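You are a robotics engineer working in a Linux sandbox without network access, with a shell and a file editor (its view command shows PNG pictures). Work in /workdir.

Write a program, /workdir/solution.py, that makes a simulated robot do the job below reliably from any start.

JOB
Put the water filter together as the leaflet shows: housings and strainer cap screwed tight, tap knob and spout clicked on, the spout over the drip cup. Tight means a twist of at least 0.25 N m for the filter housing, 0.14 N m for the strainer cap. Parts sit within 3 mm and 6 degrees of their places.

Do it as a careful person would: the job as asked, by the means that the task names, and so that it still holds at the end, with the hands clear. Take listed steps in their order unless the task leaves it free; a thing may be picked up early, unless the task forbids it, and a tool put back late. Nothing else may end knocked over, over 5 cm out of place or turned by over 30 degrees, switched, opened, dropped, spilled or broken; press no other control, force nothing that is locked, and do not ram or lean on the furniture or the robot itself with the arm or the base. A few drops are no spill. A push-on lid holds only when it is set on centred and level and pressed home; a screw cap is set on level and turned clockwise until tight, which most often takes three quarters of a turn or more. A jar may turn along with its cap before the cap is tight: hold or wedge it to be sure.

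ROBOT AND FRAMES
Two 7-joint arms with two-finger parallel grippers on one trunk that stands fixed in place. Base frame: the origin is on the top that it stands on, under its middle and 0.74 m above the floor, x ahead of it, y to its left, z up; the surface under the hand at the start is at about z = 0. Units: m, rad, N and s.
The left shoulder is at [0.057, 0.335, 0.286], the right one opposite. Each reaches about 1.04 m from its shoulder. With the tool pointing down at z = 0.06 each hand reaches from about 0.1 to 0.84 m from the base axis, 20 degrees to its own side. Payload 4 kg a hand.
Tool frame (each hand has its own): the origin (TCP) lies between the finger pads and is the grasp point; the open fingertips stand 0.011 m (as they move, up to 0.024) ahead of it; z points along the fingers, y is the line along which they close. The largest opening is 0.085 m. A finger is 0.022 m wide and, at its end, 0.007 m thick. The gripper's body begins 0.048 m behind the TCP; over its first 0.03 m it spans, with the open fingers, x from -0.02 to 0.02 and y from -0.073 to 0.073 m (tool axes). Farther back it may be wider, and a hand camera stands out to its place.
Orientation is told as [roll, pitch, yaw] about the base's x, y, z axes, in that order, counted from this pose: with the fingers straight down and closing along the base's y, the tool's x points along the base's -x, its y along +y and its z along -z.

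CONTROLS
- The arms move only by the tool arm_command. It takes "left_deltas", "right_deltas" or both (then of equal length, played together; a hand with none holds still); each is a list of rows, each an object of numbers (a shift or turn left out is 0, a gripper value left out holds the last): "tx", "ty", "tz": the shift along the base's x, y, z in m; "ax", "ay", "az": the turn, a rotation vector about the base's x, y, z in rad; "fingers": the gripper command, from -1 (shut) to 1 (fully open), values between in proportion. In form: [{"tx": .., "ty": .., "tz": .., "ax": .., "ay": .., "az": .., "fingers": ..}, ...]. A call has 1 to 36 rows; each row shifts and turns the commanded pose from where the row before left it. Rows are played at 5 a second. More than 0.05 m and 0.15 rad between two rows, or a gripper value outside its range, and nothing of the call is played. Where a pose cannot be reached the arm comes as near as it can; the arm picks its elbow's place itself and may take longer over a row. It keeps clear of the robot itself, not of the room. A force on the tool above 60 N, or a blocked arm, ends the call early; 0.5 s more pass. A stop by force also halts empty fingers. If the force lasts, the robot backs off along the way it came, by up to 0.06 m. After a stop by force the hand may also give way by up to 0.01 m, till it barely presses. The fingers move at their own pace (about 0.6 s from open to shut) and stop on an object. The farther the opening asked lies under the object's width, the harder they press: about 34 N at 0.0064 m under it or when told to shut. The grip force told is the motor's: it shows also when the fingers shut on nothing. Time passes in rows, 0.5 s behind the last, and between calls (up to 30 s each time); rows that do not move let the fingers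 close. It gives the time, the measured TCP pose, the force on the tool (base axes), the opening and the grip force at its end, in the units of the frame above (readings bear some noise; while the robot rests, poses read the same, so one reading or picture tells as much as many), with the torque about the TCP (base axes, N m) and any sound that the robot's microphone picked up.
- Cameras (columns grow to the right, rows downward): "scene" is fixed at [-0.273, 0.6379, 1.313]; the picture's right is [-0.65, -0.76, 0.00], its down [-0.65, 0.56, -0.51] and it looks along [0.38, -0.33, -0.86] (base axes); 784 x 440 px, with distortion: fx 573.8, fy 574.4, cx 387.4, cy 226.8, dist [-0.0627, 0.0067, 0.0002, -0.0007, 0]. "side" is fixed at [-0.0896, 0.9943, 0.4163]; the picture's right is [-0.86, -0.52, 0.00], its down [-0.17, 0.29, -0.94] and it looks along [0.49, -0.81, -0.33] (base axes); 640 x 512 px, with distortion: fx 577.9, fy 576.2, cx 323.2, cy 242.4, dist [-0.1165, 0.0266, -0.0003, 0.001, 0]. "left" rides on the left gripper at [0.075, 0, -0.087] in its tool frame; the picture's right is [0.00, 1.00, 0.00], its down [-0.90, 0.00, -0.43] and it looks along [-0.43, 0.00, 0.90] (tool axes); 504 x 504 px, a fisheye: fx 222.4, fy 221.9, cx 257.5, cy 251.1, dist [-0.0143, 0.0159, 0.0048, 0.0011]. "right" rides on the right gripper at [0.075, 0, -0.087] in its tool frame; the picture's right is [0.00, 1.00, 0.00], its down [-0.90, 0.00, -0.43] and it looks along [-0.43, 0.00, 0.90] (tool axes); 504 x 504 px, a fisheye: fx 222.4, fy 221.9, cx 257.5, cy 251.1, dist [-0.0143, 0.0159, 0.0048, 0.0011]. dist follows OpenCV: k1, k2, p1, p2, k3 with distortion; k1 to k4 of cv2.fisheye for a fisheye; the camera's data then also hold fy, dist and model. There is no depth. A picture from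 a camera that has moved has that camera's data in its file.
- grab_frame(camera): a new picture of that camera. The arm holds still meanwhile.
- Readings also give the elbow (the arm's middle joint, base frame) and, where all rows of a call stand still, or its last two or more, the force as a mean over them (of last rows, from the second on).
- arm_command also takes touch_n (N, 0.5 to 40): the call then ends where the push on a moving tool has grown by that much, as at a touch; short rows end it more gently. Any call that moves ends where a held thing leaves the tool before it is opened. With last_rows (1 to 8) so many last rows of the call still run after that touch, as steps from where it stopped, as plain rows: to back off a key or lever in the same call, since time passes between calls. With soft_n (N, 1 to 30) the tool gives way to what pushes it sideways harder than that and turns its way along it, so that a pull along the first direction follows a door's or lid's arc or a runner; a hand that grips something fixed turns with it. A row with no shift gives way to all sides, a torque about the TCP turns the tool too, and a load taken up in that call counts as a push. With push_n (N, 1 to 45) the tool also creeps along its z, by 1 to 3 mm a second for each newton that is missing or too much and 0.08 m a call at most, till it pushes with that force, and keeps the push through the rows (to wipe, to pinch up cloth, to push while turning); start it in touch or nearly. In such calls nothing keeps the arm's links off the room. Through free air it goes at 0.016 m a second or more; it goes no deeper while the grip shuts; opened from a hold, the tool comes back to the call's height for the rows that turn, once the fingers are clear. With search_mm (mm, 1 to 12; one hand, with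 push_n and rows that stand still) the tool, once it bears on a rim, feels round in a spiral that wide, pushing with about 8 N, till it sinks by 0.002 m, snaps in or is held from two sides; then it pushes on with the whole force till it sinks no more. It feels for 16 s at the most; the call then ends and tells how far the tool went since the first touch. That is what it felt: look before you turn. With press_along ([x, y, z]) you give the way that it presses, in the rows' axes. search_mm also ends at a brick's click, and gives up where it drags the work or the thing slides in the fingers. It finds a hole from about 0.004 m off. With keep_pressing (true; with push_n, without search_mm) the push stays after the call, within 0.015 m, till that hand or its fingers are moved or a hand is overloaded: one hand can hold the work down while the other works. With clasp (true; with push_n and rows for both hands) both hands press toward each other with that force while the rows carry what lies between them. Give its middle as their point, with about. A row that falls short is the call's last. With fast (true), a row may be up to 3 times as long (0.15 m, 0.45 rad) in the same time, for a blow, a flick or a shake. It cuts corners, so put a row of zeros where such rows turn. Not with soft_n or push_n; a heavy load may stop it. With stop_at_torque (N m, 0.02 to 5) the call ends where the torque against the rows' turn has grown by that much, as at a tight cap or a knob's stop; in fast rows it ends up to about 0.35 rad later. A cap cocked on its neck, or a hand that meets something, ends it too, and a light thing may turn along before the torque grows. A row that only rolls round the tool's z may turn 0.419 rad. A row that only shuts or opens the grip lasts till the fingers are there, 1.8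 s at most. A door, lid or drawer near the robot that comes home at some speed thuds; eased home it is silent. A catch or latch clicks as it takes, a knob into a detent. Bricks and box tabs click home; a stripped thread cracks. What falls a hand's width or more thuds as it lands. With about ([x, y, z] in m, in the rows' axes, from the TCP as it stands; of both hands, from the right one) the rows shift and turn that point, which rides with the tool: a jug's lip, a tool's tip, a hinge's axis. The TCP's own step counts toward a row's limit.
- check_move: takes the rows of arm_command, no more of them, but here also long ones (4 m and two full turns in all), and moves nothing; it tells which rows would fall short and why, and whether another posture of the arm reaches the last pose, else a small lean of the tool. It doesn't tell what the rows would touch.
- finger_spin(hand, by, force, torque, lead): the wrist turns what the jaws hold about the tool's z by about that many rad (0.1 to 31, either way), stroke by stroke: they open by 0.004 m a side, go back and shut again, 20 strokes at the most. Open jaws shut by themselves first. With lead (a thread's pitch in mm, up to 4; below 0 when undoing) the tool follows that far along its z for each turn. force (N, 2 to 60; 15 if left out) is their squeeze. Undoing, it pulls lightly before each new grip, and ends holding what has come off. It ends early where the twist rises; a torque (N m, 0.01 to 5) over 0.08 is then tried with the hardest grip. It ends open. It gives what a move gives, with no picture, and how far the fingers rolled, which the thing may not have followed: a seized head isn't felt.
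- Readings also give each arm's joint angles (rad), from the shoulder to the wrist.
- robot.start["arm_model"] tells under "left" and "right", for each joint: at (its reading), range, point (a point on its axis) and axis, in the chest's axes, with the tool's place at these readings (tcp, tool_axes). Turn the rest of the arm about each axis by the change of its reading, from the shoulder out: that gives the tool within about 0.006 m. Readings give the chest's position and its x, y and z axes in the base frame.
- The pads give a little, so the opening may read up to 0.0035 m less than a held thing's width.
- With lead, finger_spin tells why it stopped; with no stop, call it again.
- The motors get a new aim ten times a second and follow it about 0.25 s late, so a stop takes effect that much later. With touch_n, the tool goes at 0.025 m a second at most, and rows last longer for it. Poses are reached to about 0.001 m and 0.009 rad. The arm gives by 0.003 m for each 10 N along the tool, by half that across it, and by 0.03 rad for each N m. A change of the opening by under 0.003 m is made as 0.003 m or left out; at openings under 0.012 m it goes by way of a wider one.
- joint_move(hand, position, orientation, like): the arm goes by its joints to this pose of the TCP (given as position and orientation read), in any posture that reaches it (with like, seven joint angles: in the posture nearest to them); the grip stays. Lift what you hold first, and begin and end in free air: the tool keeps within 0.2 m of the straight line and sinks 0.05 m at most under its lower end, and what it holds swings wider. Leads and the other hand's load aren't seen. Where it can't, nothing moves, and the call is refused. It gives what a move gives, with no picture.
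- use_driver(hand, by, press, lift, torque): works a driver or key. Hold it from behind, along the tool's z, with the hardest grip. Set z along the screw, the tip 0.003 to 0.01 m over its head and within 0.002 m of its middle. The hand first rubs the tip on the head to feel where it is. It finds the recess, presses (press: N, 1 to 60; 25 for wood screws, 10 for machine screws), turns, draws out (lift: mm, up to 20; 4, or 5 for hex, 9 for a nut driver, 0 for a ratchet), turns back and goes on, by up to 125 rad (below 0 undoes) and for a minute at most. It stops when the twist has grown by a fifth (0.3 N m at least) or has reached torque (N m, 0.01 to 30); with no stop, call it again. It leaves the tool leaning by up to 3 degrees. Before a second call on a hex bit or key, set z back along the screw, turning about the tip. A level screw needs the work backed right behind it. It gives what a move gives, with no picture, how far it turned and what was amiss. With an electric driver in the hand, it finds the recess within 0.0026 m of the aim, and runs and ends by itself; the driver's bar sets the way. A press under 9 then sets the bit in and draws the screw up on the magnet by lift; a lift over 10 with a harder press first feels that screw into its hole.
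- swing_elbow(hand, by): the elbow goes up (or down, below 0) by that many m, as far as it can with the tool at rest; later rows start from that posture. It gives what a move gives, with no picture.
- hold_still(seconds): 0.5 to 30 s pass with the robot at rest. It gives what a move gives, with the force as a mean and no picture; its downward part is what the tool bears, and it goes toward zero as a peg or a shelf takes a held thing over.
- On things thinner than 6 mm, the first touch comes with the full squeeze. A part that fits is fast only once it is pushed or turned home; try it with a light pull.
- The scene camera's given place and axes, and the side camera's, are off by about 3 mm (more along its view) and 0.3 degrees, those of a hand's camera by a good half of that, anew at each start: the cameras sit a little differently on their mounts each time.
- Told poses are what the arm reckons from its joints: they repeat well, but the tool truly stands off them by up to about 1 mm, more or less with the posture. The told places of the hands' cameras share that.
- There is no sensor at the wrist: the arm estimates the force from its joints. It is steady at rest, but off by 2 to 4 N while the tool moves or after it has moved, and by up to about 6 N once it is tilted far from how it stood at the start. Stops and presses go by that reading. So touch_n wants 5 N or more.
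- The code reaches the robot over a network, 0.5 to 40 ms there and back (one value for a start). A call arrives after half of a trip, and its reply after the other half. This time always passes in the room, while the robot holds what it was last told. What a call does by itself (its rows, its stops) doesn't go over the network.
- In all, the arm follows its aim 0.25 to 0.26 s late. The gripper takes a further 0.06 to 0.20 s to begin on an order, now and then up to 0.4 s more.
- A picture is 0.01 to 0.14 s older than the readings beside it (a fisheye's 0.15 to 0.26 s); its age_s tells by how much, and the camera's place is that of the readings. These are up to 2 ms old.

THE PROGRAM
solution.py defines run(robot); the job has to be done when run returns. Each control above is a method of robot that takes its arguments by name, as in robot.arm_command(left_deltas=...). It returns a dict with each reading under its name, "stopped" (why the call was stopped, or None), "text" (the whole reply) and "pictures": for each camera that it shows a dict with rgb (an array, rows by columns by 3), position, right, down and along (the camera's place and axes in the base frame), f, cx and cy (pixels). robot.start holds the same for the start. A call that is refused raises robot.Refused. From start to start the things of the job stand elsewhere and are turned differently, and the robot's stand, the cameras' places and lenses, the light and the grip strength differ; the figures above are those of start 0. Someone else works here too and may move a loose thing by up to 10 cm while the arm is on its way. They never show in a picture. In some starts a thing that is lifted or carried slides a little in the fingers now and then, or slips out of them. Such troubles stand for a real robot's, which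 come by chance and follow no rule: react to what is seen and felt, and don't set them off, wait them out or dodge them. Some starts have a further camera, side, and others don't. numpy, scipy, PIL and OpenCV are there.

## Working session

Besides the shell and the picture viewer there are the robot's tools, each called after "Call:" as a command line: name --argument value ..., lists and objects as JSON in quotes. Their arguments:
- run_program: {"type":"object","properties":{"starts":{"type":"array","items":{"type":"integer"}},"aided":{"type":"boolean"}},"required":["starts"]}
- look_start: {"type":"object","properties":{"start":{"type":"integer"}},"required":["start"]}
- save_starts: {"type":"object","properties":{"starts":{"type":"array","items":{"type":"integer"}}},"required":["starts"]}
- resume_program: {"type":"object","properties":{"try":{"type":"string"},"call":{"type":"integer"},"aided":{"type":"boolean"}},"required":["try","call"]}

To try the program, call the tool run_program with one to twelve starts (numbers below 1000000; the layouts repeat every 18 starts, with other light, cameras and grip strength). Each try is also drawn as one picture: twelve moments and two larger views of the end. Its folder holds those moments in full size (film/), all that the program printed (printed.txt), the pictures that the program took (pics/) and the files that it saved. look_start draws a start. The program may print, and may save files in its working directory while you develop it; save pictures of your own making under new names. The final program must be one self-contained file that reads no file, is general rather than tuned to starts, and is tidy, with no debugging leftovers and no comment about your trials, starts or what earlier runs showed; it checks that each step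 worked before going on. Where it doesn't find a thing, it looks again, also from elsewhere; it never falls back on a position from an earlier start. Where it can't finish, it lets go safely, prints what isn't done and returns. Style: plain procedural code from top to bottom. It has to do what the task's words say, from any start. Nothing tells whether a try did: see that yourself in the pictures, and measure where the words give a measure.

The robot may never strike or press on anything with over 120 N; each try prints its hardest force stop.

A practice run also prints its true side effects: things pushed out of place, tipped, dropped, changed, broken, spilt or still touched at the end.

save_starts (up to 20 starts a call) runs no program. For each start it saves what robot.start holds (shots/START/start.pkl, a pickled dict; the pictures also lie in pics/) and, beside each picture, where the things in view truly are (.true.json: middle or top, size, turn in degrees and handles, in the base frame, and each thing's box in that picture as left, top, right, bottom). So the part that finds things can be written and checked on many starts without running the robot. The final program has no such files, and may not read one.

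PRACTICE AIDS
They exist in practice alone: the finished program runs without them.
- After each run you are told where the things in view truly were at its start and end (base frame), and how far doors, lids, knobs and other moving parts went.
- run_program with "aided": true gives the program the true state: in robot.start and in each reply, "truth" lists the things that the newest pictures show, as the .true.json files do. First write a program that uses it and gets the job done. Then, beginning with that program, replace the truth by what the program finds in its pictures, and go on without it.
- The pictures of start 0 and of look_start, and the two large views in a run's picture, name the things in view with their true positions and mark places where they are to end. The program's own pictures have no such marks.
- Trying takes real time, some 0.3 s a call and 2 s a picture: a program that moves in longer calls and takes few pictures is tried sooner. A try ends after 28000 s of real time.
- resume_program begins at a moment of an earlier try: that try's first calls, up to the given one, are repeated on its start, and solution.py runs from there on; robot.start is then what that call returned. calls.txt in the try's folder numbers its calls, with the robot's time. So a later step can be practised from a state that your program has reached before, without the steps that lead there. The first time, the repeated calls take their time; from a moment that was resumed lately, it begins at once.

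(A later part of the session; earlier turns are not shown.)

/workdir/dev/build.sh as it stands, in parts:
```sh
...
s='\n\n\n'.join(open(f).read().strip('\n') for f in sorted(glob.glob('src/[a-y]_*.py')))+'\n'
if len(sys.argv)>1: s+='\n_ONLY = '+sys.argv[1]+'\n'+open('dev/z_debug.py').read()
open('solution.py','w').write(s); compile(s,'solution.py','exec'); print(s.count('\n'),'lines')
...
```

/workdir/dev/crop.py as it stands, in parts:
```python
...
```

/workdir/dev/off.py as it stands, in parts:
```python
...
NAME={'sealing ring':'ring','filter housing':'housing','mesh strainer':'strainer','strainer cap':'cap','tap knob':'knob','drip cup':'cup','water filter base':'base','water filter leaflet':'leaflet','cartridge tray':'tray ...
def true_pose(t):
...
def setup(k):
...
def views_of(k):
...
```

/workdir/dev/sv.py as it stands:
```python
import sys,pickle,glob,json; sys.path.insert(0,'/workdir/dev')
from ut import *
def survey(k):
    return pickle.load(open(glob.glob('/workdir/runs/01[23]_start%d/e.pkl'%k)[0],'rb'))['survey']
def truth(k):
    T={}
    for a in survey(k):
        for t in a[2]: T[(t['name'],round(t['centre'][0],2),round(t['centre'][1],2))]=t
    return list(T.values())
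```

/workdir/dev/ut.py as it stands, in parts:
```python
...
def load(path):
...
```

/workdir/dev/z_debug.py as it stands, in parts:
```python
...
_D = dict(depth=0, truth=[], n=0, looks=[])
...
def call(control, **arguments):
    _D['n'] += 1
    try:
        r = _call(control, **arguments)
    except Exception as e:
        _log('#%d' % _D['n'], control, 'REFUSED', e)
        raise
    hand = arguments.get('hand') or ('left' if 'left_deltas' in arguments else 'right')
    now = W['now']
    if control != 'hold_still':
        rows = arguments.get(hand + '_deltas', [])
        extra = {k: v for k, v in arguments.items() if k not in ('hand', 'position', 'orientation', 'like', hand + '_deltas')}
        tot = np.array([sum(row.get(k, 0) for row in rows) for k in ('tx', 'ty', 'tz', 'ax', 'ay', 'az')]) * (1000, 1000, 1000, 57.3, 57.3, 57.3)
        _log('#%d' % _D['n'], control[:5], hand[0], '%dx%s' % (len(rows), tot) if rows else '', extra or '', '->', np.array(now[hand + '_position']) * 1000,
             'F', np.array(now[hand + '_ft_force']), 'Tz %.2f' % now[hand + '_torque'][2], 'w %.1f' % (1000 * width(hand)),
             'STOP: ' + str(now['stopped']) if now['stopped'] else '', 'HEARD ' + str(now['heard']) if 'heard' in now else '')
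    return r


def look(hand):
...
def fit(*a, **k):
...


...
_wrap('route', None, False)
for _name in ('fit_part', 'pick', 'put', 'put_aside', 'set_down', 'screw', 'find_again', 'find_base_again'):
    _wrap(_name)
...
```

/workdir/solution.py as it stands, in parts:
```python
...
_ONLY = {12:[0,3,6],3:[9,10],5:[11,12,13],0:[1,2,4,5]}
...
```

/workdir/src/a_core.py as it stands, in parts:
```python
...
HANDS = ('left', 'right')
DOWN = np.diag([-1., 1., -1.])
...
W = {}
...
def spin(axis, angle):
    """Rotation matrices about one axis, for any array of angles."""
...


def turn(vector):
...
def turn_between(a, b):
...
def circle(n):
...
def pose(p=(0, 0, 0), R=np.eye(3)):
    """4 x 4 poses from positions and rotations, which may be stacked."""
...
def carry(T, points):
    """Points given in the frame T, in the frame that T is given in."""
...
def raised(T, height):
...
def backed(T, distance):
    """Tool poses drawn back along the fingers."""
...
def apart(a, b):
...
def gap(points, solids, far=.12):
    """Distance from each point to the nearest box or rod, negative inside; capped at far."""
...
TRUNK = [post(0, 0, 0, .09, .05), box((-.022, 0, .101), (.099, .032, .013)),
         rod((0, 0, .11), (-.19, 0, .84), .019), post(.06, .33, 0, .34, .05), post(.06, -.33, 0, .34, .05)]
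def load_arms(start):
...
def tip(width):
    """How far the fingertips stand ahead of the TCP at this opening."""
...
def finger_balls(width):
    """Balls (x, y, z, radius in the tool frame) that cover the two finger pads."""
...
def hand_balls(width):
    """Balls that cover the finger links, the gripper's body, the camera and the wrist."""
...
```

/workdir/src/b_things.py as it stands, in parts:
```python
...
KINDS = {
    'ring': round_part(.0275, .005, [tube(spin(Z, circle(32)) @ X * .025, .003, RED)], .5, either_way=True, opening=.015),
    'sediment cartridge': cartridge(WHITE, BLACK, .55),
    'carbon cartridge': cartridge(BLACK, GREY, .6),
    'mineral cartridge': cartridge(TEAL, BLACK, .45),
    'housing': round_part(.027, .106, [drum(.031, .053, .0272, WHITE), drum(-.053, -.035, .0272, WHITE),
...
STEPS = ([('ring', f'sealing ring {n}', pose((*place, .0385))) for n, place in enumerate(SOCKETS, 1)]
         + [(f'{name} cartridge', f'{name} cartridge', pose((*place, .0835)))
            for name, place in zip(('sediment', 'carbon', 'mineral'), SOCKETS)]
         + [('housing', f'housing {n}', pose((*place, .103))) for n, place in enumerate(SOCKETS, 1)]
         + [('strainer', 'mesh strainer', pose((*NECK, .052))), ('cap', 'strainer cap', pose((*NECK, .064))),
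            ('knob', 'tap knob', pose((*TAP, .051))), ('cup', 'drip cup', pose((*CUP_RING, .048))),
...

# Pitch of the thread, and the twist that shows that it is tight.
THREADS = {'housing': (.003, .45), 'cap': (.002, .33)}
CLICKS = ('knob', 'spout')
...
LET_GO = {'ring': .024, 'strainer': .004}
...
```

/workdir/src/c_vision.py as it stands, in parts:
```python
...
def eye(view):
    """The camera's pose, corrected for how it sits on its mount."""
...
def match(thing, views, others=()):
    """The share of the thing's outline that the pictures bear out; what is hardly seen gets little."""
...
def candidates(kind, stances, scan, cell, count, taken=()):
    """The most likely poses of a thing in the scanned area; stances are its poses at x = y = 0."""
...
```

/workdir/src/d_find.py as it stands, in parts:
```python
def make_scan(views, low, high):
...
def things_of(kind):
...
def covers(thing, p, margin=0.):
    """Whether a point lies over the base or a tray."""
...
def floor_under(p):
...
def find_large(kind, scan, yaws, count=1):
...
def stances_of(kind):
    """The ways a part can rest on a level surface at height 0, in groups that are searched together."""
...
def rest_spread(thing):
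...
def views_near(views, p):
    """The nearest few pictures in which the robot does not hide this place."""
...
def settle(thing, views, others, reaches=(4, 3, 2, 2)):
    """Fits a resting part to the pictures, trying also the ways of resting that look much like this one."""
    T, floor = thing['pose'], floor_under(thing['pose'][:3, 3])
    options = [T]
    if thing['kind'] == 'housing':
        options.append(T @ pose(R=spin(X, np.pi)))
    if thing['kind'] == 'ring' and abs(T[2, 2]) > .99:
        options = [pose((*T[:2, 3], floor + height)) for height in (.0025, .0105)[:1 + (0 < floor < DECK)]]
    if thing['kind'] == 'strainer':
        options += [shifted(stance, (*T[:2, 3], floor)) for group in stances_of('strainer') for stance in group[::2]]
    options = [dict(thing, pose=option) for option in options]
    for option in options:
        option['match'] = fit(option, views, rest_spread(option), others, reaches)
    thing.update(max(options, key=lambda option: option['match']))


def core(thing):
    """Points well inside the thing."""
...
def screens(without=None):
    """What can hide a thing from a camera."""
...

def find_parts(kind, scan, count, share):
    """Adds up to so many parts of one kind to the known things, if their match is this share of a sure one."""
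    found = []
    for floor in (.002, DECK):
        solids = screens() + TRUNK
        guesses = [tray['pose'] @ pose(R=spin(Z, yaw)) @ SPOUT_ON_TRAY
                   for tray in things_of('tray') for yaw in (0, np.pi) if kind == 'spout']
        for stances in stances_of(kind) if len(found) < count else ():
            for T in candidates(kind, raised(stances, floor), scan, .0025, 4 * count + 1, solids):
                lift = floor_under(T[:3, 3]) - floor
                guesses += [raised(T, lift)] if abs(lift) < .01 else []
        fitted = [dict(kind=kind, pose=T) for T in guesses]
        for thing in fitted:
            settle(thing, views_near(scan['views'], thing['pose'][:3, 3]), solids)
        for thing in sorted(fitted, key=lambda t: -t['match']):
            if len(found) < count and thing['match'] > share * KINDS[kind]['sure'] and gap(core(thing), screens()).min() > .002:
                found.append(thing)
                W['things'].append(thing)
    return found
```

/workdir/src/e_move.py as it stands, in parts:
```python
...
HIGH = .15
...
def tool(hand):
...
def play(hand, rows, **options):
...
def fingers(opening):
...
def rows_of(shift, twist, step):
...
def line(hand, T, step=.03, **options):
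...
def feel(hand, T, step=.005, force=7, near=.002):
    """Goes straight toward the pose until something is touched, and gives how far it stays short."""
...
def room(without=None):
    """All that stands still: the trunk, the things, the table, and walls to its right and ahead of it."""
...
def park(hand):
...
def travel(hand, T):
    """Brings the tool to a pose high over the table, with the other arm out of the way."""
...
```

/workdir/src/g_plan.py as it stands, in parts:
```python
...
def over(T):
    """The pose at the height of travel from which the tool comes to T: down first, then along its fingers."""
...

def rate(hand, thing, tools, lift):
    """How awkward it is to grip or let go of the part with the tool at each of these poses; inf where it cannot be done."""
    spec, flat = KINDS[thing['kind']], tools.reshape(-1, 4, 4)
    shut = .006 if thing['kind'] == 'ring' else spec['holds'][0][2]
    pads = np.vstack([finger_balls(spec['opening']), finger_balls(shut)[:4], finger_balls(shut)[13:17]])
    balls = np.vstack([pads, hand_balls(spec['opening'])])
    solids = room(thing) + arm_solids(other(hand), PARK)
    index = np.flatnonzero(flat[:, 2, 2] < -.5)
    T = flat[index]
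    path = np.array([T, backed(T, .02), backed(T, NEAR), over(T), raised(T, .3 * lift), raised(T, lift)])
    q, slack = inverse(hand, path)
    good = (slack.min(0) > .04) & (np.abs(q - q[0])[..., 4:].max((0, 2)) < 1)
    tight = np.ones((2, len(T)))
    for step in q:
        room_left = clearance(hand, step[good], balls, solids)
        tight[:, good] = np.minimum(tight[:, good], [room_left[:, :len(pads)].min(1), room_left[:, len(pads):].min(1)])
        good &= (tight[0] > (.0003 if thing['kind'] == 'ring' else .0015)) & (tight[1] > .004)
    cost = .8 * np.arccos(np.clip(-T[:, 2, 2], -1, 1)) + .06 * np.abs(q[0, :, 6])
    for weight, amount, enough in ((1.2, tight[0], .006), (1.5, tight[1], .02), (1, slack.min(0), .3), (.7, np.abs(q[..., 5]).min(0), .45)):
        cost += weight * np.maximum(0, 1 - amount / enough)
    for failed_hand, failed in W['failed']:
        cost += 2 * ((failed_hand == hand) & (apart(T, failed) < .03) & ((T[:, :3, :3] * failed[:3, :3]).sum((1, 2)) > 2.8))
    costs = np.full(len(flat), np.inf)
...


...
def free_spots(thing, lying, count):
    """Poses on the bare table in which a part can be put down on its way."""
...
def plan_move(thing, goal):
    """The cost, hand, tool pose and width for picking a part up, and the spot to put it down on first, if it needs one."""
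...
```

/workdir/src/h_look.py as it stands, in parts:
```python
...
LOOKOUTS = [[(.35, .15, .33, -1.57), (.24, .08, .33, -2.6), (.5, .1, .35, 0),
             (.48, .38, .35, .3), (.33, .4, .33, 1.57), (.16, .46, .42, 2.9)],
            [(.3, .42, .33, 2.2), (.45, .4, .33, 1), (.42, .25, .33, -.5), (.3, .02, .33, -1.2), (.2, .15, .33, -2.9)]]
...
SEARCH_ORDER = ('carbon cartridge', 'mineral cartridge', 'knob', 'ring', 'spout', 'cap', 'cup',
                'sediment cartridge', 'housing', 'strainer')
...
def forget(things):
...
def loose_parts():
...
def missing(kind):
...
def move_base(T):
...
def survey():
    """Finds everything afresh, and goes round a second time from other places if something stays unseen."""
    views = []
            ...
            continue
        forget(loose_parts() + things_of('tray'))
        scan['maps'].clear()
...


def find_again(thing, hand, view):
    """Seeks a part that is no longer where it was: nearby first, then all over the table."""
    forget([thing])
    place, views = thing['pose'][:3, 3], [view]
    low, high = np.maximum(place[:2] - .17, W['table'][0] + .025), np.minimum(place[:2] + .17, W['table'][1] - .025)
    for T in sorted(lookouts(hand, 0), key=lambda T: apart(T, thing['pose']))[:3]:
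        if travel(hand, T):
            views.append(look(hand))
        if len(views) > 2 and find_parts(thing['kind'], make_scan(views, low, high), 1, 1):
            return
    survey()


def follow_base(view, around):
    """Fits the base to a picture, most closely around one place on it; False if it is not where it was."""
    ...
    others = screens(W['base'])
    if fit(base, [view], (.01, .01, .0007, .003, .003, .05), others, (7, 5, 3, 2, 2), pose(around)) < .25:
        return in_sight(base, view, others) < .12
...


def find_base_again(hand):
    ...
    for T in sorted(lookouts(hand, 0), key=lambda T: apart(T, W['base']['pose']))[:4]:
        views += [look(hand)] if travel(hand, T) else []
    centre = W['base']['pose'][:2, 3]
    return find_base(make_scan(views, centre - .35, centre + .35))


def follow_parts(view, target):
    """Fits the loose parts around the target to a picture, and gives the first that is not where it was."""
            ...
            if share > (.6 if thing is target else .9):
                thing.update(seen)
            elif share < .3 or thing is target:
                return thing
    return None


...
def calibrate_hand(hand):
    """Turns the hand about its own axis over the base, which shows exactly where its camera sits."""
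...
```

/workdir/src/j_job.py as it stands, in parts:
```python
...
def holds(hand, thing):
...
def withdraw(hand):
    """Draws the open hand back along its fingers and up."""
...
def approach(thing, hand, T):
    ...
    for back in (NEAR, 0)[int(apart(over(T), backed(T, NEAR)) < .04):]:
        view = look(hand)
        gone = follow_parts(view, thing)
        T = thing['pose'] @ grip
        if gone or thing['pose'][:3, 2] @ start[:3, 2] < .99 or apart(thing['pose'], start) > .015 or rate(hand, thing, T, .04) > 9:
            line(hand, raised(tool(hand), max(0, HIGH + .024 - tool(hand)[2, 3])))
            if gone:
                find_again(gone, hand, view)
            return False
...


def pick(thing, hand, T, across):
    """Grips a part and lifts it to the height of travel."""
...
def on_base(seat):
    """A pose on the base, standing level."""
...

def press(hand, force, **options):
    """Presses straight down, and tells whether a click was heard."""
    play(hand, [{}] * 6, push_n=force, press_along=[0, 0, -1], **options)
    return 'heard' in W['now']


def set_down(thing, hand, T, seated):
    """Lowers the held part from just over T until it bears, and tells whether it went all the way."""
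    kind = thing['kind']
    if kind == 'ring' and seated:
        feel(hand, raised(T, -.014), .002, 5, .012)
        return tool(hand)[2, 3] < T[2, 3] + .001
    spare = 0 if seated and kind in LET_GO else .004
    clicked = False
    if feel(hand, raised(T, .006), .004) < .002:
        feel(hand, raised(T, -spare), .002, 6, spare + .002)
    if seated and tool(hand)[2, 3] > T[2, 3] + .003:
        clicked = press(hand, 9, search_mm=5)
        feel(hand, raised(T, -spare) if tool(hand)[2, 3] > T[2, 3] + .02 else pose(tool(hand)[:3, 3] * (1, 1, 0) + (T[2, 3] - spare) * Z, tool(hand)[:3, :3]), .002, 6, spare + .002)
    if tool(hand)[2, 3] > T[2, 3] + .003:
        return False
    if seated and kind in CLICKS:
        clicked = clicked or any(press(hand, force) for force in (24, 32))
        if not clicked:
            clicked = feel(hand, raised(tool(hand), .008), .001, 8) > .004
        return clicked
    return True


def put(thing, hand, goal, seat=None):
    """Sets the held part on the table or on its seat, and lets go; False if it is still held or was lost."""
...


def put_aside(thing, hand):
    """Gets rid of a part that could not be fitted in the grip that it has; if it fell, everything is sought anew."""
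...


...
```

```bash
cd /workdir; python - <<'EOF'
s=open('src/d_find.py').read()
old=s[s.index("    if thing['kind'] == 'ring' and abs(T[2, 2]) > .99:"):s.index("    if thing['kind'] == 'strainer':")]
s=s.replace(old,'')
old=s[s.index("        fitted = [dict(kind=kind, pose=T) for T in guesses]"):]
new='''        fitted = [dict(kind=kind, pose=T) for T in guesses]
        for thing in fitted:
            settle(thing, views_near(scan['views'], thing['pose'][:3, 3]), solids)
            thing['match'] -= .15 * sum(gone['kind'] == kind and apart(gone['pose'], thing['pose']) < .02 for gone in W['gone'])
        for thing in sorted(fitted, key=lambda t: -t['match']):
            inside = (np.abs(core(thing)[:, :2] - W['table'].mean(0)) < np.ptp(W['table'], axis=0) / 2 - .025).all()
            if len(found) < count and thing['match'] > share * KINDS[kind]['sure'] and inside and gap(core(thing), screens()).min() > .002:
                found.append(thing)
                W['things'].append(thing)
    return found
'''
s=s.replace(old,new); open('src/d_find.py','w').write(s)

s=open('src/g_plan.py').read()
old=s[s.index("def rate(hand"):s.index("    solids = room(thing) + arm_solids")]
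new='''def rate(hand, thing, tools, lift, opening=None):
    """How awkward it is to grip or let go of the part with the tool at each of these poses; inf where it cannot be done."""
    spec, flat = KINDS[thing['kind']], tools.reshape(-1, 4, 4)
    shut = opening or (.006 if thing['kind'] == 'ring' else spec['holds'][0][2])
    opening = opening or spec['opening']
    pads = np.vstack([finger_balls(opening), finger_balls(shut)[:4], finger_balls(shut)[13:17]])
    balls = np.vstack([pads, hand_balls(opening)])
'''
s=s.replace(old,new)
s+='''

def plan_twist(thing, grip, opening, strokes):
    """The hand, first tool pose and length of stroke for turning clockwise over a part on the base, or None."""
    tools, options = thing['pose'] @ pose(R=spin(Z, -circle(72))) @ grip, []
    for hand in HANDS:
        cost = rate(hand, thing, tools, .04, opening)
        for stroke in strokes:
            worst = np.max([np.roll(cost, -i) for i in range(stroke // 5 + 1)], 0)
            options.append((worst.min() + 200 / stroke + .5 * (hand != W['hand']), hand, tools[worst.argmin()], np.radians(stroke)))
    cost, *plan = min(options, key=lambda option: option[0])
    return plan if np.isfinite(cost) else None
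'''
open('src/g_plan.py','w').write(s)

s=open('src/h_look.py').read()
old=s[s.index("        forget(loose_parts() + things_of('tray'))"):s.index("def find_again(")]
new='''        forget(things_of('tray'))
        scan['maps'].clear()
        W['things'] += find_large('tray', scan, circle(120)[:60], 2)
        for thing in loose_parts():
            settle(thing, views_near(views, thing['pose'][:3, 3]), screens(thing))
            if thing['match'] < KINDS[thing['kind']]['sure']:
                forget([thing])
        for share in (1, .7):
            for kind in SEARCH_ORDER:
                find_parts(kind, scan, missing(kind), share)
        for ring in things_of('ring'):
            note_rails(ring)
        if not any(missing(kind) for kind in SEARCH_ORDER):
            break


def note_rails(ring):
    """A ring that lies raised on a tray rests on two rails."""
    for tray in things_of('tray'):
        if covers(tray, ring['pose'][:3, 3]) and ring['pose'][2, 3] > .012:
            forget([rails for rails in things_of('rails') if apart(rails['pose'], ring['pose']) < .04])
            W['things'].append(dict(kind='rails', pose=pose((*ring['pose'][:2, 3], 0), tray['pose'][:3, :3])))


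'''
s=s.replace(old,new)
s=s.replace('''    forget([thing])
    place, views''','''    forget([thing])
    W['gone'].append(thing)
    place, views''')
s=s.replace('''                thing.update(seen)
''','''                thing.update(seen)
                if thing['kind'] == 'ring':
                    note_rails(thing)
''')
s=s.replace("pose(around)) < .25:","pose(around)) < .42:")
open('src/h_look.py','w').write(s)

s=open('src/j_job.py').read()
old=s[s.index("def press(hand"):s.index("def put(thing")]
new='''def press(hand, force, **options):
    """Presses straight down, and tells whether a click was heard."""
    play(hand, [{}] * 6, push_n=force, press_along=[0, 0, -1], **options)
    return 'heard' in W['now']


def sink(hand, height):
    """Lowers the tool gently until it bears, at most to this height."""
    feel(hand, raised(tool(hand), height - tool(hand)[2, 3]), .002, 6, .006)


def set_down(thing, hand, T, seated):
    """Lowers the held part from just over T until it bears, and tells whether it went all the way."""
    kind, height, clicked = thing['kind'], T[2, 3], False
    lowest = height - (.012 if kind == 'ring' else 0 if seated and kind in LET_GO else .004)
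    if feel(hand, raised(T, .006), .004) < .002:
        feel(hand, raised(T, lowest - height), .002, 6, height - lowest + .002)
    if seated and kind != 'ring' and tool(hand)[2, 3] > height + .003:
        clicked = press(hand, 9, search_mm=5)
        sink(hand, lowest)
    if tool(hand)[2, 3] > height + .003:
        return False
    if seated and kind in CLICKS:
        return clicked or any(press(hand, force) for force in (24, 32)) or feel(hand, raised(tool(hand), .008), .001, 8) > .004
    return True


'''
s=s.replace(old,new)
old=s[s.index("def put_aside("):]
new='''def rise(hand):
    line(hand, raised(tool(hand), max(0, HIGH + .024 - tool(hand)[2, 3])))


def put_aside(thing, hand):
    """Gets rid of a part that could not be fitted in the grip that it has; if it fell, everything is sought anew."""
    spots = [spot for lying in (False, True) if thing['kind'] != 'spout' for spot in free_spots(thing, lying, 3)]
    if any(holds(hand, thing) and put(thing, hand, spot) for spot in spots + [thing['taken from']]):
        return
    if holds(hand, thing):
        feel(hand, raised(tool(hand), .02 - tool(hand)[2, 3]), force=6)
        play(hand, fingers(KINDS[thing['kind']]['opening']))
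        withdraw(hand)
    forget([thing])
    rise(hand)
    survey()


def sits(thing, hand, play_in_height=.0005):
    """Looks whether a part that was let go is on its seat."""
    view, ring = look(hand), thing['kind'] == 'ring'
    follow_base(view, thing['pose'][:3, 3])
    T = on_base(thing['seat'])
    options = [T] + [raised(T, .008) @ pose(R=spin(Z, yaw) @ spin(X, .27)) for yaw in circle(6) if ring]
    options = [dict(thing, pose=option) for option in options]
    for option in options:
        tilt = .05 if ring else .005
        option['match'] = fit(option, [view], (.002, .002, play_in_height, tilt, tilt, .005), screens(thing))
    seen = max(options, key=lambda option: option['match'])
    return seen['match'] > .35 * KINDS[thing['kind']]['sure'] and apart(seen['pose'], T) < .004 and seen['pose'][2, 2] > .995


def come_over(thing, grip, opening, strokes):
    """Brings an open hand upright over a part on the base, and gives the hand, its pose at the part and its stroke, or None."""
    for _ in range(2):
        plan = plan_twist(thing, grip, opening, strokes)
        if plan is None:
            break
        hand, T, stroke = plan
        if not travel(hand, over(T)):
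            W['failed'].append((hand, T))
            continue
        W['hand'] = hand
        play(hand, fingers(opening))
        if not follow_base(look(hand), thing['pose'][:3, 3]):
            find_base_again(hand)
            continue
        T[:2, 3] = thing['pose'][:2, 3]
        line(hand, over(T), .005)
        return hand, T, stroke
    return None


def press_ring(ring):
    """Pushes down a ring that hangs on its socket, with a fingertip on either side, and again across."""
    plan = come_over(ring, backed(pose(.0025 * Z, DOWN), tip(.049)), .049, [90])
    if plan is None:
        return False
    hand, T, stroke = plan
    for R in (T[:3, :3], spin(Z, -stroke) @ T[:3, :3]):
        line(hand, raised(pose(T[:3, 3], R), .03))
        feel(hand, pose(T[:3, 3], R), .003, 10)
        line(hand, raised(pose(T[:3, 3], R), .03))
    rise(hand)
    return sits(ring, hand)


def screw(thing):
    """Turns a housing or the cap clockwise, stroke by stroke, until its twist shows that it is tight."""
    spec, (pitch, tight), set_on = KINDS[thing['kind']], THREADS[thing['kind']], thing['seat']
    across, depth, turns = 2 * spec['radius'], TURNS * pitch, thing.get('turns', 0)
    grip = backed(pose((spec['half'] - .018 - depth) * Z, DOWN), tip(across))
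    plan = come_over(thing, grip, spec['opening'], (160, 125, 90, 60, 40))
    if plan is None:
        return False
    hand, T, stroke = plan
    T, stops, turned = raised(T, depth), 0, 0
    going = feel(hand, T) < .003
    while going and stops < 2 and turns + turned < TURNS + 1.5:
        line(hand, raised(T, -pitch * min(turned, TURNS - turns)))
        play(hand, fingers(across - (.004 if turns + turned < TURNS + .5 else .01)))
        start, going = tool(hand), abs(width(hand) - across) < .004
        if going:
            free = play(hand, rows_of(-pitch * stroke / 2 / np.pi * Z, -stroke * Z, .01), stop_at_torque=tight)
            gained = -turn_between(start[:3, :3], tool(hand)[:3, :3])[2]
            turned += gained / 2 / np.pi
            stops = 0 if free else 1 if gained > .6 else stops + 1
        play(hand, fingers(spec['opening']))
    withdraw(hand)
    thing.update(turns=min(turns + turned, TURNS), seat=raised(set_on, -pitch * min(turned, TURNS - turns)))
    move_base(W['base']['pose'])
    return stops >= 2 and turns + turned > TURNS - .5 and sits(thing, hand, .003)


def fit_part(kind, seat):
    """Brings a part of this kind to its seat on the base, and gives it, or None."""
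    W['failed'], surveys = [], 0
    for _ in range(14):
        plans = [(thing, plan_move(thing, on_base(seat))) for thing in loose_parts() if thing['kind'] == kind]
        plans = [(plan[0], thing, *plan[1:]) for thing, plan in plans if plan]
        if not plans:
            if surveys == 2:
                break
            surveys += 1
            survey()
            continue
        _, thing, hand, T, across, spot = min(plans, key=lambda plan: plan[0])
        if hand not in W['calibrated']:
            calibrate_hand(hand)
        thing['taken from'] = thing['pose']
        if not pick(thing, hand, T, across):
            continue
        if not put(thing, hand, *([spot] if spot is not None else [on_base(seat), seat])):
            put_aside(thing, hand)
        elif spot is None:
            thing['seat'] = seat
            if kind in CLICKS or sits(thing, hand) or (kind == 'ring' and any(press_ring(thing) for _ in range(2))):
                return thing
            find_again(thing, hand)
    return None


# ---------------------------------------------------------------- the job

def run(robot):
    W.clear()
    W.update(robot=robot, now=robot.start, things=[], gone=[], failed=[], hand='left', calibrated=set(),
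             mount={hand: np.eye(4) for hand in HANDS}, table=np.array([(-.1, -.6), (.66, .42)]))
    load_arms(robot.start)
    left = [name for _, name, _ in STEPS]
    try:
        for hand in HANDS:
            play(hand, fingers(0) + rows_of(max(0, .33 - tool(hand)[2, 3]) * Z, 0 * Z, .03))
        survey()
        for kind, name, seat in STEPS if 'base' in W else ():
            thing = fit_part(kind, seat)
            if thing is None or (kind in THREADS and not any(screw(thing) for _ in range(3))):
                break
            left.remove(name)
    except robot.Refused as refusal:
        print('Stopped:', refusal)
    for hand in HANDS:
        park(hand)
    print('Not fitted: ' + ', '.join(left) if left else 'The water filter is put together.')
'''
s=s.replace(old,new)
s=s.replace("            line(hand, raised(tool(hand), max(0, HIGH + .024 - tool(hand)[2, 3])))\n            if gone:\n                find_again(gone, hand, view)","            rise(hand)\n            if gone:\n                find_again(gone, hand)")
s=s.replace('''        view = look(hand)
        gone = follow_parts(view, thing)''','''        gone = follow_parts(look(hand), thing)''')
open('src/j_job.py','w').write(s)
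s=open('src/h_look.py').read()
s=s.replace("def find_again(thing, hand, view):","def find_again(thing, hand):").replace("thing['pose'][:3, 3], [view]\n","thing['pose'][:3, 3], []\n")
s=s.replace('''        if travel(hand, T):
            views.append(look(hand))
        if len(views) > 2 and find_parts(thing['kind'], make_scan(views, low, high), 1, 1):
            return
    survey()''','''        views += [look(hand)] if travel(hand, T) else []
    if len(views) < 2 or not find_parts(thing['kind'], make_scan(views, low, high), 1, 1):
        survey()''')
open('src/h_look.py','w').write(s)
s=open('src/b_things.py').read()
s=s.replace("# Pitch of the thread, and the twist that shows that it is tight.\nTHREADS = {'housing': (.003, .45), 'cap': (.002, .33)}","# Pitch of each thread and the twist that shows that it is tight; both have the same number of turns.\nTHREADS, TURNS = {'housing': (.003, .45), 'cap': (.002, .33)}, 3")
open('src/b_things.py','w').write(s)
s=open('dev/z_debug.py').read()
s=s.replace("    _D['n'] += 1\n    try:","    _D['n'] += 1\n    if W['now']['time'] > _ONLY.get('limit', 2000):\n        raise TimeoutError('sim time limit')\n    try:")
s=s.replace("'find_again', 'find_base_again'","'find_again', 'find_base_again', 'press_ring'")
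open('dev/z_debug.py','w').write(s)
EOF
cat > dev/t2.py <<'EOF'
# offline survey on the recorded 12-view surveys
__name__='x'; exec(open('/workdir/dev/off.py').read())
np.set_printoptions(precision=1,suppress=True,linewidth=200)
def centre(t): return carry(t['pose'],[(0,0,.029)])[0] if t['kind']=='base' else carry(t['pose'],[(-.037,0,.068)])[0] if t['kind']=='spout' else t['pose'][:3,3]
LOOKOUTS[1:]=[]
worst={}
for k in [int(a) for a in sys.argv[1:]] or range(18):
    setup(k); V=views_of(k); it=iter(V); W.update(things=[],gone=[],hand='left',table=None)
    width=lambda h:0; travel=lambda h,T:True; look=lambda h:next(it)
    t0=time.time(); survey(); s='#%d %.0fs'%(k,time.time()-t0); tr=truth(k)
    for t in W['things']:
        same=[u for u in tr if NAME.get(u['name'],u['name'])==t['kind']]
        if t['kind'] in('rails','leaflet','tray') or not same: continue
        u=min(same,key=lambda u:np.linalg.norm(centre(t)-u['centre'])); e=(centre(t)-u['centre'])*1000; tl=np.degrees(np.arccos(min(1,abs(t['pose'][2,2]))))
        bad=np.linalg.norm(e)>3.5 or abs(tl-u['tilt'])>5
        if t['kind']=='housing' and u['centre'][2]<.029 and t['pose'][:3,2]@true_pose(u)['pose'][:3,2]<.9: s+=' FLIP'
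        if bad: s+=' BAD %s %s tilt %.0f/%d m%.2f'%(t['kind'],e,tl,u['tilt'],t['match'])
        else: worst.setdefault(t['kind'],[]).append(t['match'])
    print(s,'missing',[kd for kd in SEARCH_ORDER if missing(kd)],'trays',len(things_of('tray')),flush=True)
for kd,m in worst.items(): print(kd,np.sort(m)[:4]*100,np.median(m).round(2))
EOF
time python dev/t2.py
```

```text
#0 13s BAD ring [-1.1 -0.  -8.2] tilt 0/0 m0.69 BAD strainer [-129.4  -51.1   -3.3] tilt 90/0 m0.38 missing [] trays 2
#1 12s missing [] trays 2
#2 12s missing [] trays 2
#3 12s BAD ring [-0.1  1.4 -8.3] tilt 0/0 m0.74 missing [] trays 2
#4 13s FLIP missing [] trays 2
#5 13s missing [] trays 2
#6 16s missing ['strainer'] trays 2
#7 12s FLIP BAD housing [-38.1 -80.2   0.4] tilt 89/90 m0.72 missing [] trays 2
#8 13s missing [] trays 2
#9 12s FLIP missing [] trays 2
#10 12s BAD ring [-0.5  2.5 -8.3] tilt 0/0 m0.71 missing [] trays 2
#11 12s missing [] trays 2
#12 12s missing [] trays 2
#13 12s missing [] trays 2
#14 12s BAD ring [-0.7  1.1 -8.2] tilt 0/0 m0.76 missing [] trays 2
#15 12s BAD ring [-0.4  2.4 -8.3] tilt 0/0 m0.72 BAD strainer [-283.8 -521.1   -3.2] tilt 90/0 m0.38 missing [] trays 2
#16 12s BAD ring [-0.8  2.1 -8.3] tilt 0/0 m0.69 missing [] trays 2
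#17 12s BAD ring [-1.   1.9 -8.2] tilt 0/0 m0.71 missing [] trays 2
base [63.4 63.9 67.5 68.3] 0.76
carbon cartridge [82.8 84.5 85.9 86.6] 0.91
mineral cartridge [67.3 69.3 69.9 73.9] 0.79
knob [66.2 70.2 77.3 80.8] 0.85
ring [62.4 67.4 67.7 69.7] 0.81
spout [42.  43.7 45.1 46.7] 0.48
cap [77.1 79.3 79.5 79.6] 0.83
cup [64.9 66.  67.8 68. ] 0.72
housing [46.3 47.3 51.5 52.6] 0.65
sediment cartridge [46.9 59.6 62.1 62.6] 0.69
strainer [43.3 43.7 44.4 45.3] 0.49
real	3m45.257s
user	3m43.108s
sys	0m2.636s
```

```bash
cd /workdir; python - <<'EOF'
s=open('src/d_find.py').read()
old=s[s.index("            inside = (np.abs"):]
new='''            if len(found) < count and thing['match'] > share * KINDS[kind]['sure'] and has_room(thing):
                found.append(thing)
                W['things'].append(thing)
    return found
'''
s=s.replace(old,new)
s=s.replace("def find_parts(",'''def has_room(thing):
    """Whether a part would be on the table there, and clear of all that is known."""
    inside = np.abs(core(thing)[:, :2] - W['table'].mean(0)) < np.ptp(W['table'], axis=0) / 2 - .025
    return (inside.all() and gap(core(thing), screens()).min() > .002
            and all(apart(thing['pose'], known['pose']) > .015 for known in things_of(thing['kind'])))


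def find_parts(''')
open('src/d_find.py','w').write(s)
EOF
cat > dev/t12.py <<'EOF'
__name__='x'; exec(open('/workdir/dev/off.py').read())
np.set_printoptions(precision=2,suppress=True,linewidth=200)
BA=pickle.load(open('/tmp/ba.pkl','rb'))
for k in range(18):
    setup(k); V=views_of(k); m=BA['s%d'%k][1]; W['mount']={h:pose(m[a:a+3],turn(m[a+3:a+6])) for h,a in zip(HANDS,(3,9))}
    W['things']=[true_pose(t) for t in truth(k)]; t=things_of('strainer')[0]; T=t['pose'].copy(); vs=views_near(V,T[:3,3])
    m0=fit(t,vs,rest_spread(t),screens(t),(4,3,2,2)); e=(t['pose']-T)[:3,3]*1000; t['pose']=T.copy(); settle(t,vs,screens(t))
    print(k,'lying' if abs(T[2,2])<.5 else 'up   ','floor',floor_under(T[:3,3]),'%.2f'%m0,e,'settle %.2f'%t['match'],abs(t['pose'][2,2]).round(),[round(float(np.linalg.norm(v['told'][:3,3]-T[:3,3])),2) for v in vs],[round(float(match(t,[v],screens(t))),2) for v in vs])
EOF
python dev/t12.py; grep -A16 -e "---- 7 " dev/all.txt | grep housing;  python dev/crop.py 0:mesh 6:mesh 15:mesh 7:housing
```

```text
0 up    floor 0 0.52 [-1.08 -0.63 -0.03] settle 0.52 1.0 [0.41, 0.47, 0.58, 0.63, 0.67] [0.29, 0.42, 0.36, 0.38, 0.53]
1 lying floor 0 0.40 [ 2.18 -2.13 -0.24] settle 0.63 0.0 [0.44, 0.51, 0.58, 0.58, 0.59] [0.51, 0.37, 0.53, 0.49, 0.37]
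2 up    floor 0.004 0.50 [-0.37  0.42  0.  ] settle 0.50 1.0 [0.4, 0.43, 0.44, 0.45, 0.53] [0.35, 0.31, 0.45, 0.44, 0.51]
3 up    floor 0.004 0.46 [-0.04 -0.88  0.01] settle 0.46 1.0 [0.41, 0.43, 0.44, 0.48, 0.49] [0.32, 0.34, 0.43, 0.49, 0.25]
4 up    floor 0 0.50 [ 0.15  0.86 -0.  ] settle 0.50 1.0 [0.44, 0.46, 0.46, 0.51, 0.54] [0.44, 0.37, 0.44, 0.28, 0.43]
5 up    floor 0 0.57 [-0.28 -0.04  0.03] settle 0.57 1.0 [0.44, 0.46, 0.47, 0.52, 0.53] [0.33, 0.42, 0.47, 0.54, 0.49]
6 up    floor 0 0.46 [-0.71 -0.28  0.03] settle 0.46 1.0 [0.41, 0.41, 0.46, 0.46, 0.47] [0.28, 0.35, 0.33, 0.39, 0.47]
7 up    floor 0 0.46 [-0.32  0.63 -0.  ] settle 0.46 1.0 [0.43, 0.43, 0.56, 0.7, 0.7] [0.34, 0.32, 0.52, 0.0, 0.0]
8 up    floor 0.004 0.51 [-0.14  1.01 -0.  ] settle 0.51 1.0 [0.42, 0.45, 0.48, 0.49, 0.51] [0.36, 0.34, 0.43, 0.47, 0.47]
9 up    floor 0 0.44 [ 0.19 -0.52 -0.01] settle 0.44 1.0 [0.4, 0.42, 0.43, 0.44, 0.49] [0.25, 0.38, 0.33, 0.45, 0.38]
10 up    floor 0 0.50 [-0.19  1.01  0.01] settle 0.50 1.0 [0.43, 0.48, 0.51, 0.55, 0.56] [0.38, 0.45, 0.47, 0.16, 0.47]
11 up    floor 0.004 0.46 [0.68 0.75 0.01] settle 0.49 0.0 [0.42, 0.45, 0.48, 0.49, 0.5] [0.45, 0.44, 0.32, 0.0, 0.12]
12 up    floor 0 0.57 [ 1.02 -0.08 -0.03] settle 0.57 1.0 [0.42, 0.44, 0.48, 0.51, 0.6] [0.41, 0.45, 0.42, 0.53, 0.45]
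13 up    floor 0.004 0.42 [ 0.07 -0.37 -0.  ] settle 0.42 1.0 [0.4, 0.41, 0.41, 0.42, 0.55] [0.18, 0.36, 0.32, 0.34, 0.54]
14 up    floor 0.004 0.43 [ 0.16 -0.46  0.01] settle 0.43 1.0 [0.4, 0.41, 0.42, 0.42, 0.54] [0.23, 0.33, 0.4, 0.4, 0.34]
15 up    floor 0 0.46 [ 0.4  -0.08 -0.03] settle 0.46 1.0 [0.42, 0.44, 0.48, 0.48, 0.51] [0.3, 0.37, 0.32, 0.4, 0.43]
16 up    floor 0 0.50 [ 0.33 -0.    0.01] settle 0.50 1.0 [0.41, 0.43, 0.44, 0.47, 0.62] [0.34, 0.41, 0.4, 0.51, 0.22]
17 up    floor 0 0.64 [-0.54 -1.22  0.  ] settle 0.64 1.0 [0.43, 0.45, 0.5, 0.54, 0.6] [0.44, 0.48, 0.5, 0.56, 0.54]
   filter housing [0.076, 0.152, 0.027] [0.054, 0.054, 0.106] 64.0 90 
   filter housing [0.333, -0.303, 0.031] [0.054, 0.054, 0.106] -102.0 90 
   filter housing [0.405, 0.264, 0.031] [0.054, 0.054, 0.106] 2.0 90 
```

View /workdir/dev/a.png

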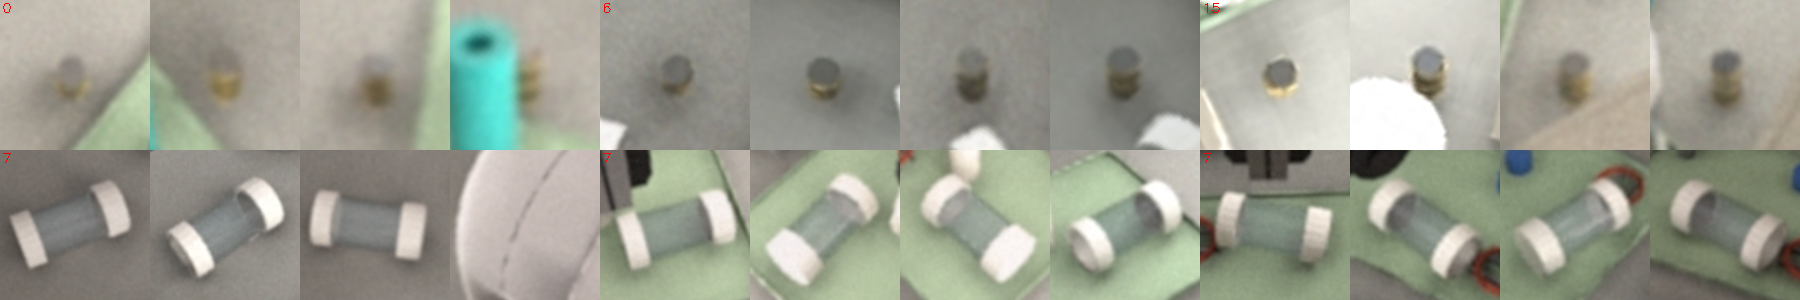

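```bash
cd /workdir; sed -i 's/gap(core(thing), screens()).min() > .002$/gap(core(thing), screens() + TRUNK).min() > .002/' src/d_find.py; cat > dev/t13.py <<'EOF'
# rank of the true parts among the candidates
__name__='x'; exec(open('/workdir/dev/off.py').read())
BA=pickle.load(open('/tmp/ba.pkl','rb'))
for k in range(18):
    setup(k); V=views_of(k); m=BA['s%d'%k][1]; W['mount']={h:pose(m[a:a+3],turn(m[a+3:a+6])) for h,a in zip(HANDS,(3,9))}
    big,_,W['table']=pickle.load(open('/tmp/big%d.pkl'%k,'rb')); W['things']=list(big); th=[true_pose(t) for t in truth(k)]
    scan=make_scan(V,W['table'][0]+.025,W['table'][1]-.025); s='#%d'%k
    for kind in SEARCH_ORDER:
        mine=[t for t in th if t['kind']==kind]
        if kind in sys.argv[1:]:
            C=[candidates(kind,raised(st,.002),scan,.0025,40,screens()+TRUNK) for st in stances_of(kind)]
            for t in mine: s+=' %s%s'%(kind[:3],[next((i for i,T in enumerate(c) if np.linalg.norm((T-t['pose'])[:2,3])<.008),'-') for c in C])
        W['things']+=mine
    print(s,flush=True)
EOF
python dev/t13.py strainer housing "sediment cartridge" cup cap
```

```text
#0 cap[0, 0] cup[0, '-'] sed[0, '-'] hou['-', 2] hou['-', 0] hou['-', 1] str['-', 2]
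#1 cap[0, 0] cup[0, '-'] sed[0, '-'] hou['-', 0] hou['-', 5] hou['-', 1] str[0, 0]
#2 cap[0, 0] cup[0, '-'] sed[0, '-'] hou['-', 5] hou['-', 0] hou['-', 1] str[0, 2]
#3 cap[0, 0] cup[0, '-'] sed[0, '-'] hou['-', 0] hou['-', 2] hou['-', 1] str[1, 0]
#4 cap[1, 0] cup[0, '-'] sed[0, '-'] hou['-', 1] hou['-', 2] hou[35, 0] str[4, 1]
#5 cap[0, 0] cup[0, '-'] sed[0, '-'] hou['-', 1] hou['-', 3] hou['-', 0] str['-', 0]
#6 cap[1, 1] cup[0, '-'] sed[0, '-'] hou['-', 1] hou['-', 0] hou['-', 2] str['-', 8]
#7 cap[0, 0] cup[0, '-'] sed[0, '-'] hou['-', 0] hou['-', 3] hou['-', 1] str[0, 0]
#8 cap[0, 0] cup[0, '-'] sed[0, '-'] hou['-', 2] hou['-', 0] hou['-', 3] str[0, 0]
#9 cap[1, 0] cup[0, '-'] sed[0, '-'] hou['-', 2] hou['-', 0] hou['-', 1] str['-', 0]
#10 cap[0, 0] cup[0, '-'] sed[0, '-'] hou['-', 4] hou['-', 1] hou['-', 0] str['-', 0]
#11 cap[0, 0] cup[0, '-'] sed[0, '-'] hou['-', 2] hou['-', 1] hou['-', 0] str[0, 0]
#12 cap[0, 0] cup[0, '-'] sed[0, '-'] hou['-', 4] hou['-', 0] hou['-', 3] str['-', 0]
#13 cap[0, 0] cup[0, '-'] sed[0, '-'] hou['-', 1] hou['-', 0] hou['-', 3] str[2, 2]
#14 cap[0, 0] cup[0, '-'] sed[0, '-'] hou['-', 4] hou['-', 1] hou['-', 0] str[2, 0]
#15 cap[0, 0] cup[0, '-'] sed[0, '-'] hou['-', 0] hou[1, '-'] hou[0, '-'] str['-', 3]
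#16 cap[0, 0] cup[0, '-'] sed[0, '-'] hou['-', 1] hou['-', 4] hou['-', 0] str[0, 0]
#17 cap[0, 0] cup[0, '-'] sed[0, '-'] hou['-', 7] hou['-', 1] hou['-', 2] str['-', 0]
```

```bash
cd /workdir; sed -i 's/scan, .0025, 4 \* count + 1, solids/scan, .0025, 3 * count + 7, solids/' src/d_find.py; cat > dev/t14.py <<'EOF'
__name__='x'; exec(open('/workdir/dev/off.py').read())
np.set_printoptions(precision=1,suppress=True,linewidth=200)
BA=pickle.load(open('/tmp/ba.pkl','rb'))
for k in (0,6,15):
    setup(k); V=views_of(k); m=BA['s%d'%k][1]; W['mount']={h:pose(m[a:a+3],turn(m[a+3:a+6])) for h,a in zip(HANDS,(3,9))}
    big,_,W['table']=pickle.load(open('/tmp/big%d.pkl'%k,'rb')); th=[true_pose(t) for t in truth(k)]; W['things']=list(big)+[t for t in th if t['kind'] in SEARCH_ORDER[:-1]]
    scan=make_scan(V,W['table'][0]+.025,W['table'][1]-.025); t=[t for t in th if t['kind']=='strainer'][0]
    for st in stances_of('strainer'):
        for T in candidates('strainer',raised(st,.002),scan,.0025,10,screens()+TRUNK):
            u=dict(kind='strainer',pose=raised(T,floor_under(T[:3,3])-.002)); settle(u,views_near(V,T[:3,3]),screens()+TRUNK)
            if u['match']>.25 or apart(T,t['pose'])<.02: print(k,len(st),(T-t['pose'])[:3,3]*1000,(u['pose']-t['pose'])[:3,3]*1000,'%.2f'%u['match'],u['pose'][:3,3]*1000,has_room(u))
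EOF
python dev/t14.py
```

```text
0 1 [-164.5 -701.     2. ] [-164.2 -704.5   -3.5] 0.31 [ 227.8 -178.5   12.5] False
0 1 [ 5.5 -8.5  2. ] [ 0.  -1.4  0. ] 0.50 [392.  524.6  16. ] True
0 1 [-144.5 -706.     2. ] [-146.6 -709.9   -3. ] 0.28 [ 245.4 -183.9   13. ] False
0 1 [-184.5 -708.5    2. ] [-180.5 -711.9   -3.8] 0.29 [ 211.5 -185.9   12.2] False
0 16 [-164.5  -41.    -5.5] [-156.7  -51.1   -3.2] 0.45 [235.3 474.9  12.8] False
0 16 [ 3.   4.  -5.5] [-1.1 -0.6 -0. ] 0.53 [390.9 525.4  16. ] True
0 16 [-159.5 -701.    -5.5] [-159.8 -705.1   -3.4] 0.29 [ 232.2 -179.1   12.6] False
0 16 [-177.  -141.    -5.5] [-167.4 -148.9   -3.6] 0.29 [224.6 377.1  12.4] False
0 16 [-139.5 -706.    -5.5] [-145.9 -710.7   -2.8] 0.29 [ 246.1 -184.7   13.2] False
0 16 [-179.5 -698.5   -5.5] [-173.9 -695.7   -3.3] 0.27 [ 218.1 -169.7   12.7] False
0 16 [-174.5  -68.5   -5.5] [-165.6  -65.    -3.9] 0.44 [226.4 461.   12.1] False
0 16 [-142.   -28.5   -5.5] [-141.9  -46.8   -3. ] 0.45 [250.1 479.2  13. ] False
0 16 [-107.  -141.    -5.5] [-114.6 -148.8   -3.8] 0.27 [277.4 377.2  12.2] False
6 1 [-154.5  251.     2. ] [-154.8  255.9   -3.6] 0.29 [237.2 234.9  12.4] False
6 1 [-129.5  251.     2. ] [-127.6  257.1   -3.2] 0.26 [264.4 236.1  12.8] False
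6 1 [-134.5  161.     2. ] [-129.8  165.4   -3.8] 0.30 [262.2 144.4  12.2] False
6 16 [-177.   296.    -5.5] [-169.5  291.3   -3.5] 0.25 [222.5 270.3  12.5] False
6 16 [-174.5 -396.5   -5.5] [-162.5 -391.3   -3.2] 0.46 [ 229.5 -412.3   12.8] False
6 16 [-109.5 -379.    -5.5] [-107.7 -382.7   -3.9] 0.29 [ 284.3 -403.7   12.1] False
6 16 [-144.5 -356.5   -5.5] [-143.8 -364.3   -3.4] 0.26 [ 248.2 -385.3   12.6] False
6 16 [-107.   293.5   -5.5] [-106.1  291.4   -3.8] 0.26 [285.9 270.4  12.2] False
6 16 [-2.   3.5 -5.5] [-0.7 -0.4  0. ] 0.45 [391.3 -21.4  16. ] True
15 1 [-273.5  103.5    2. ] [-274.7  105.7   -3.2] 0.26 [251.3 229.7  12.8] False
15 1 [-268.5   16.     2. ] [-266.6   19.    -3.3] 0.31 [259.4 143.   12.7] False
15 1 [-8.5 -4.   2. ] [-0.1 -0.8 -0. ] 0.47 [525.9 123.2  16. ] True
15 1 [-243.5   43.5    2. ] [-245.2   42.    -3.7] 0.27 [280.8 166.   12.3] False
15 16 [-291.   166.    -5.5] [-289.1  158.1   -3.5] 0.30 [236.9 282.1  12.5] False
15 16 [-308.5 -541.5   -5.5] [-300.7 -537.4   -4. ] 0.36 [ 225.3 -413.4   12. ] False
15 16 [-308.5  133.5   -5.5] [-301.6  135.8   -3. ] 0.30 [224.4 259.8  13. ] False
15 16 [-3.5  1.  -5.5] [ 0.4 -0.1 -0. ] 0.48 [526.4 123.9  16. ] True
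15 16 [-298.5   71.    -5.5] [-290.3   64.9   -3.2] 0.40 [235.7 188.9  12.8] False
15 16 [-241.  -526.5   -5.5] [-249.6 -531.1   -3.3] 0.29 [ 276.4 -407.1   12.7] False
15 16 [-271.  -506.5   -5.5] [-271.4 -516.6   -3.6] 0.30 [ 254.6 -392.6   12.4] False
15 16 [-271.    16.    -5.5] [-270.6   18.    -3.2] 0.32 [255.4 142.   12.8] False
```

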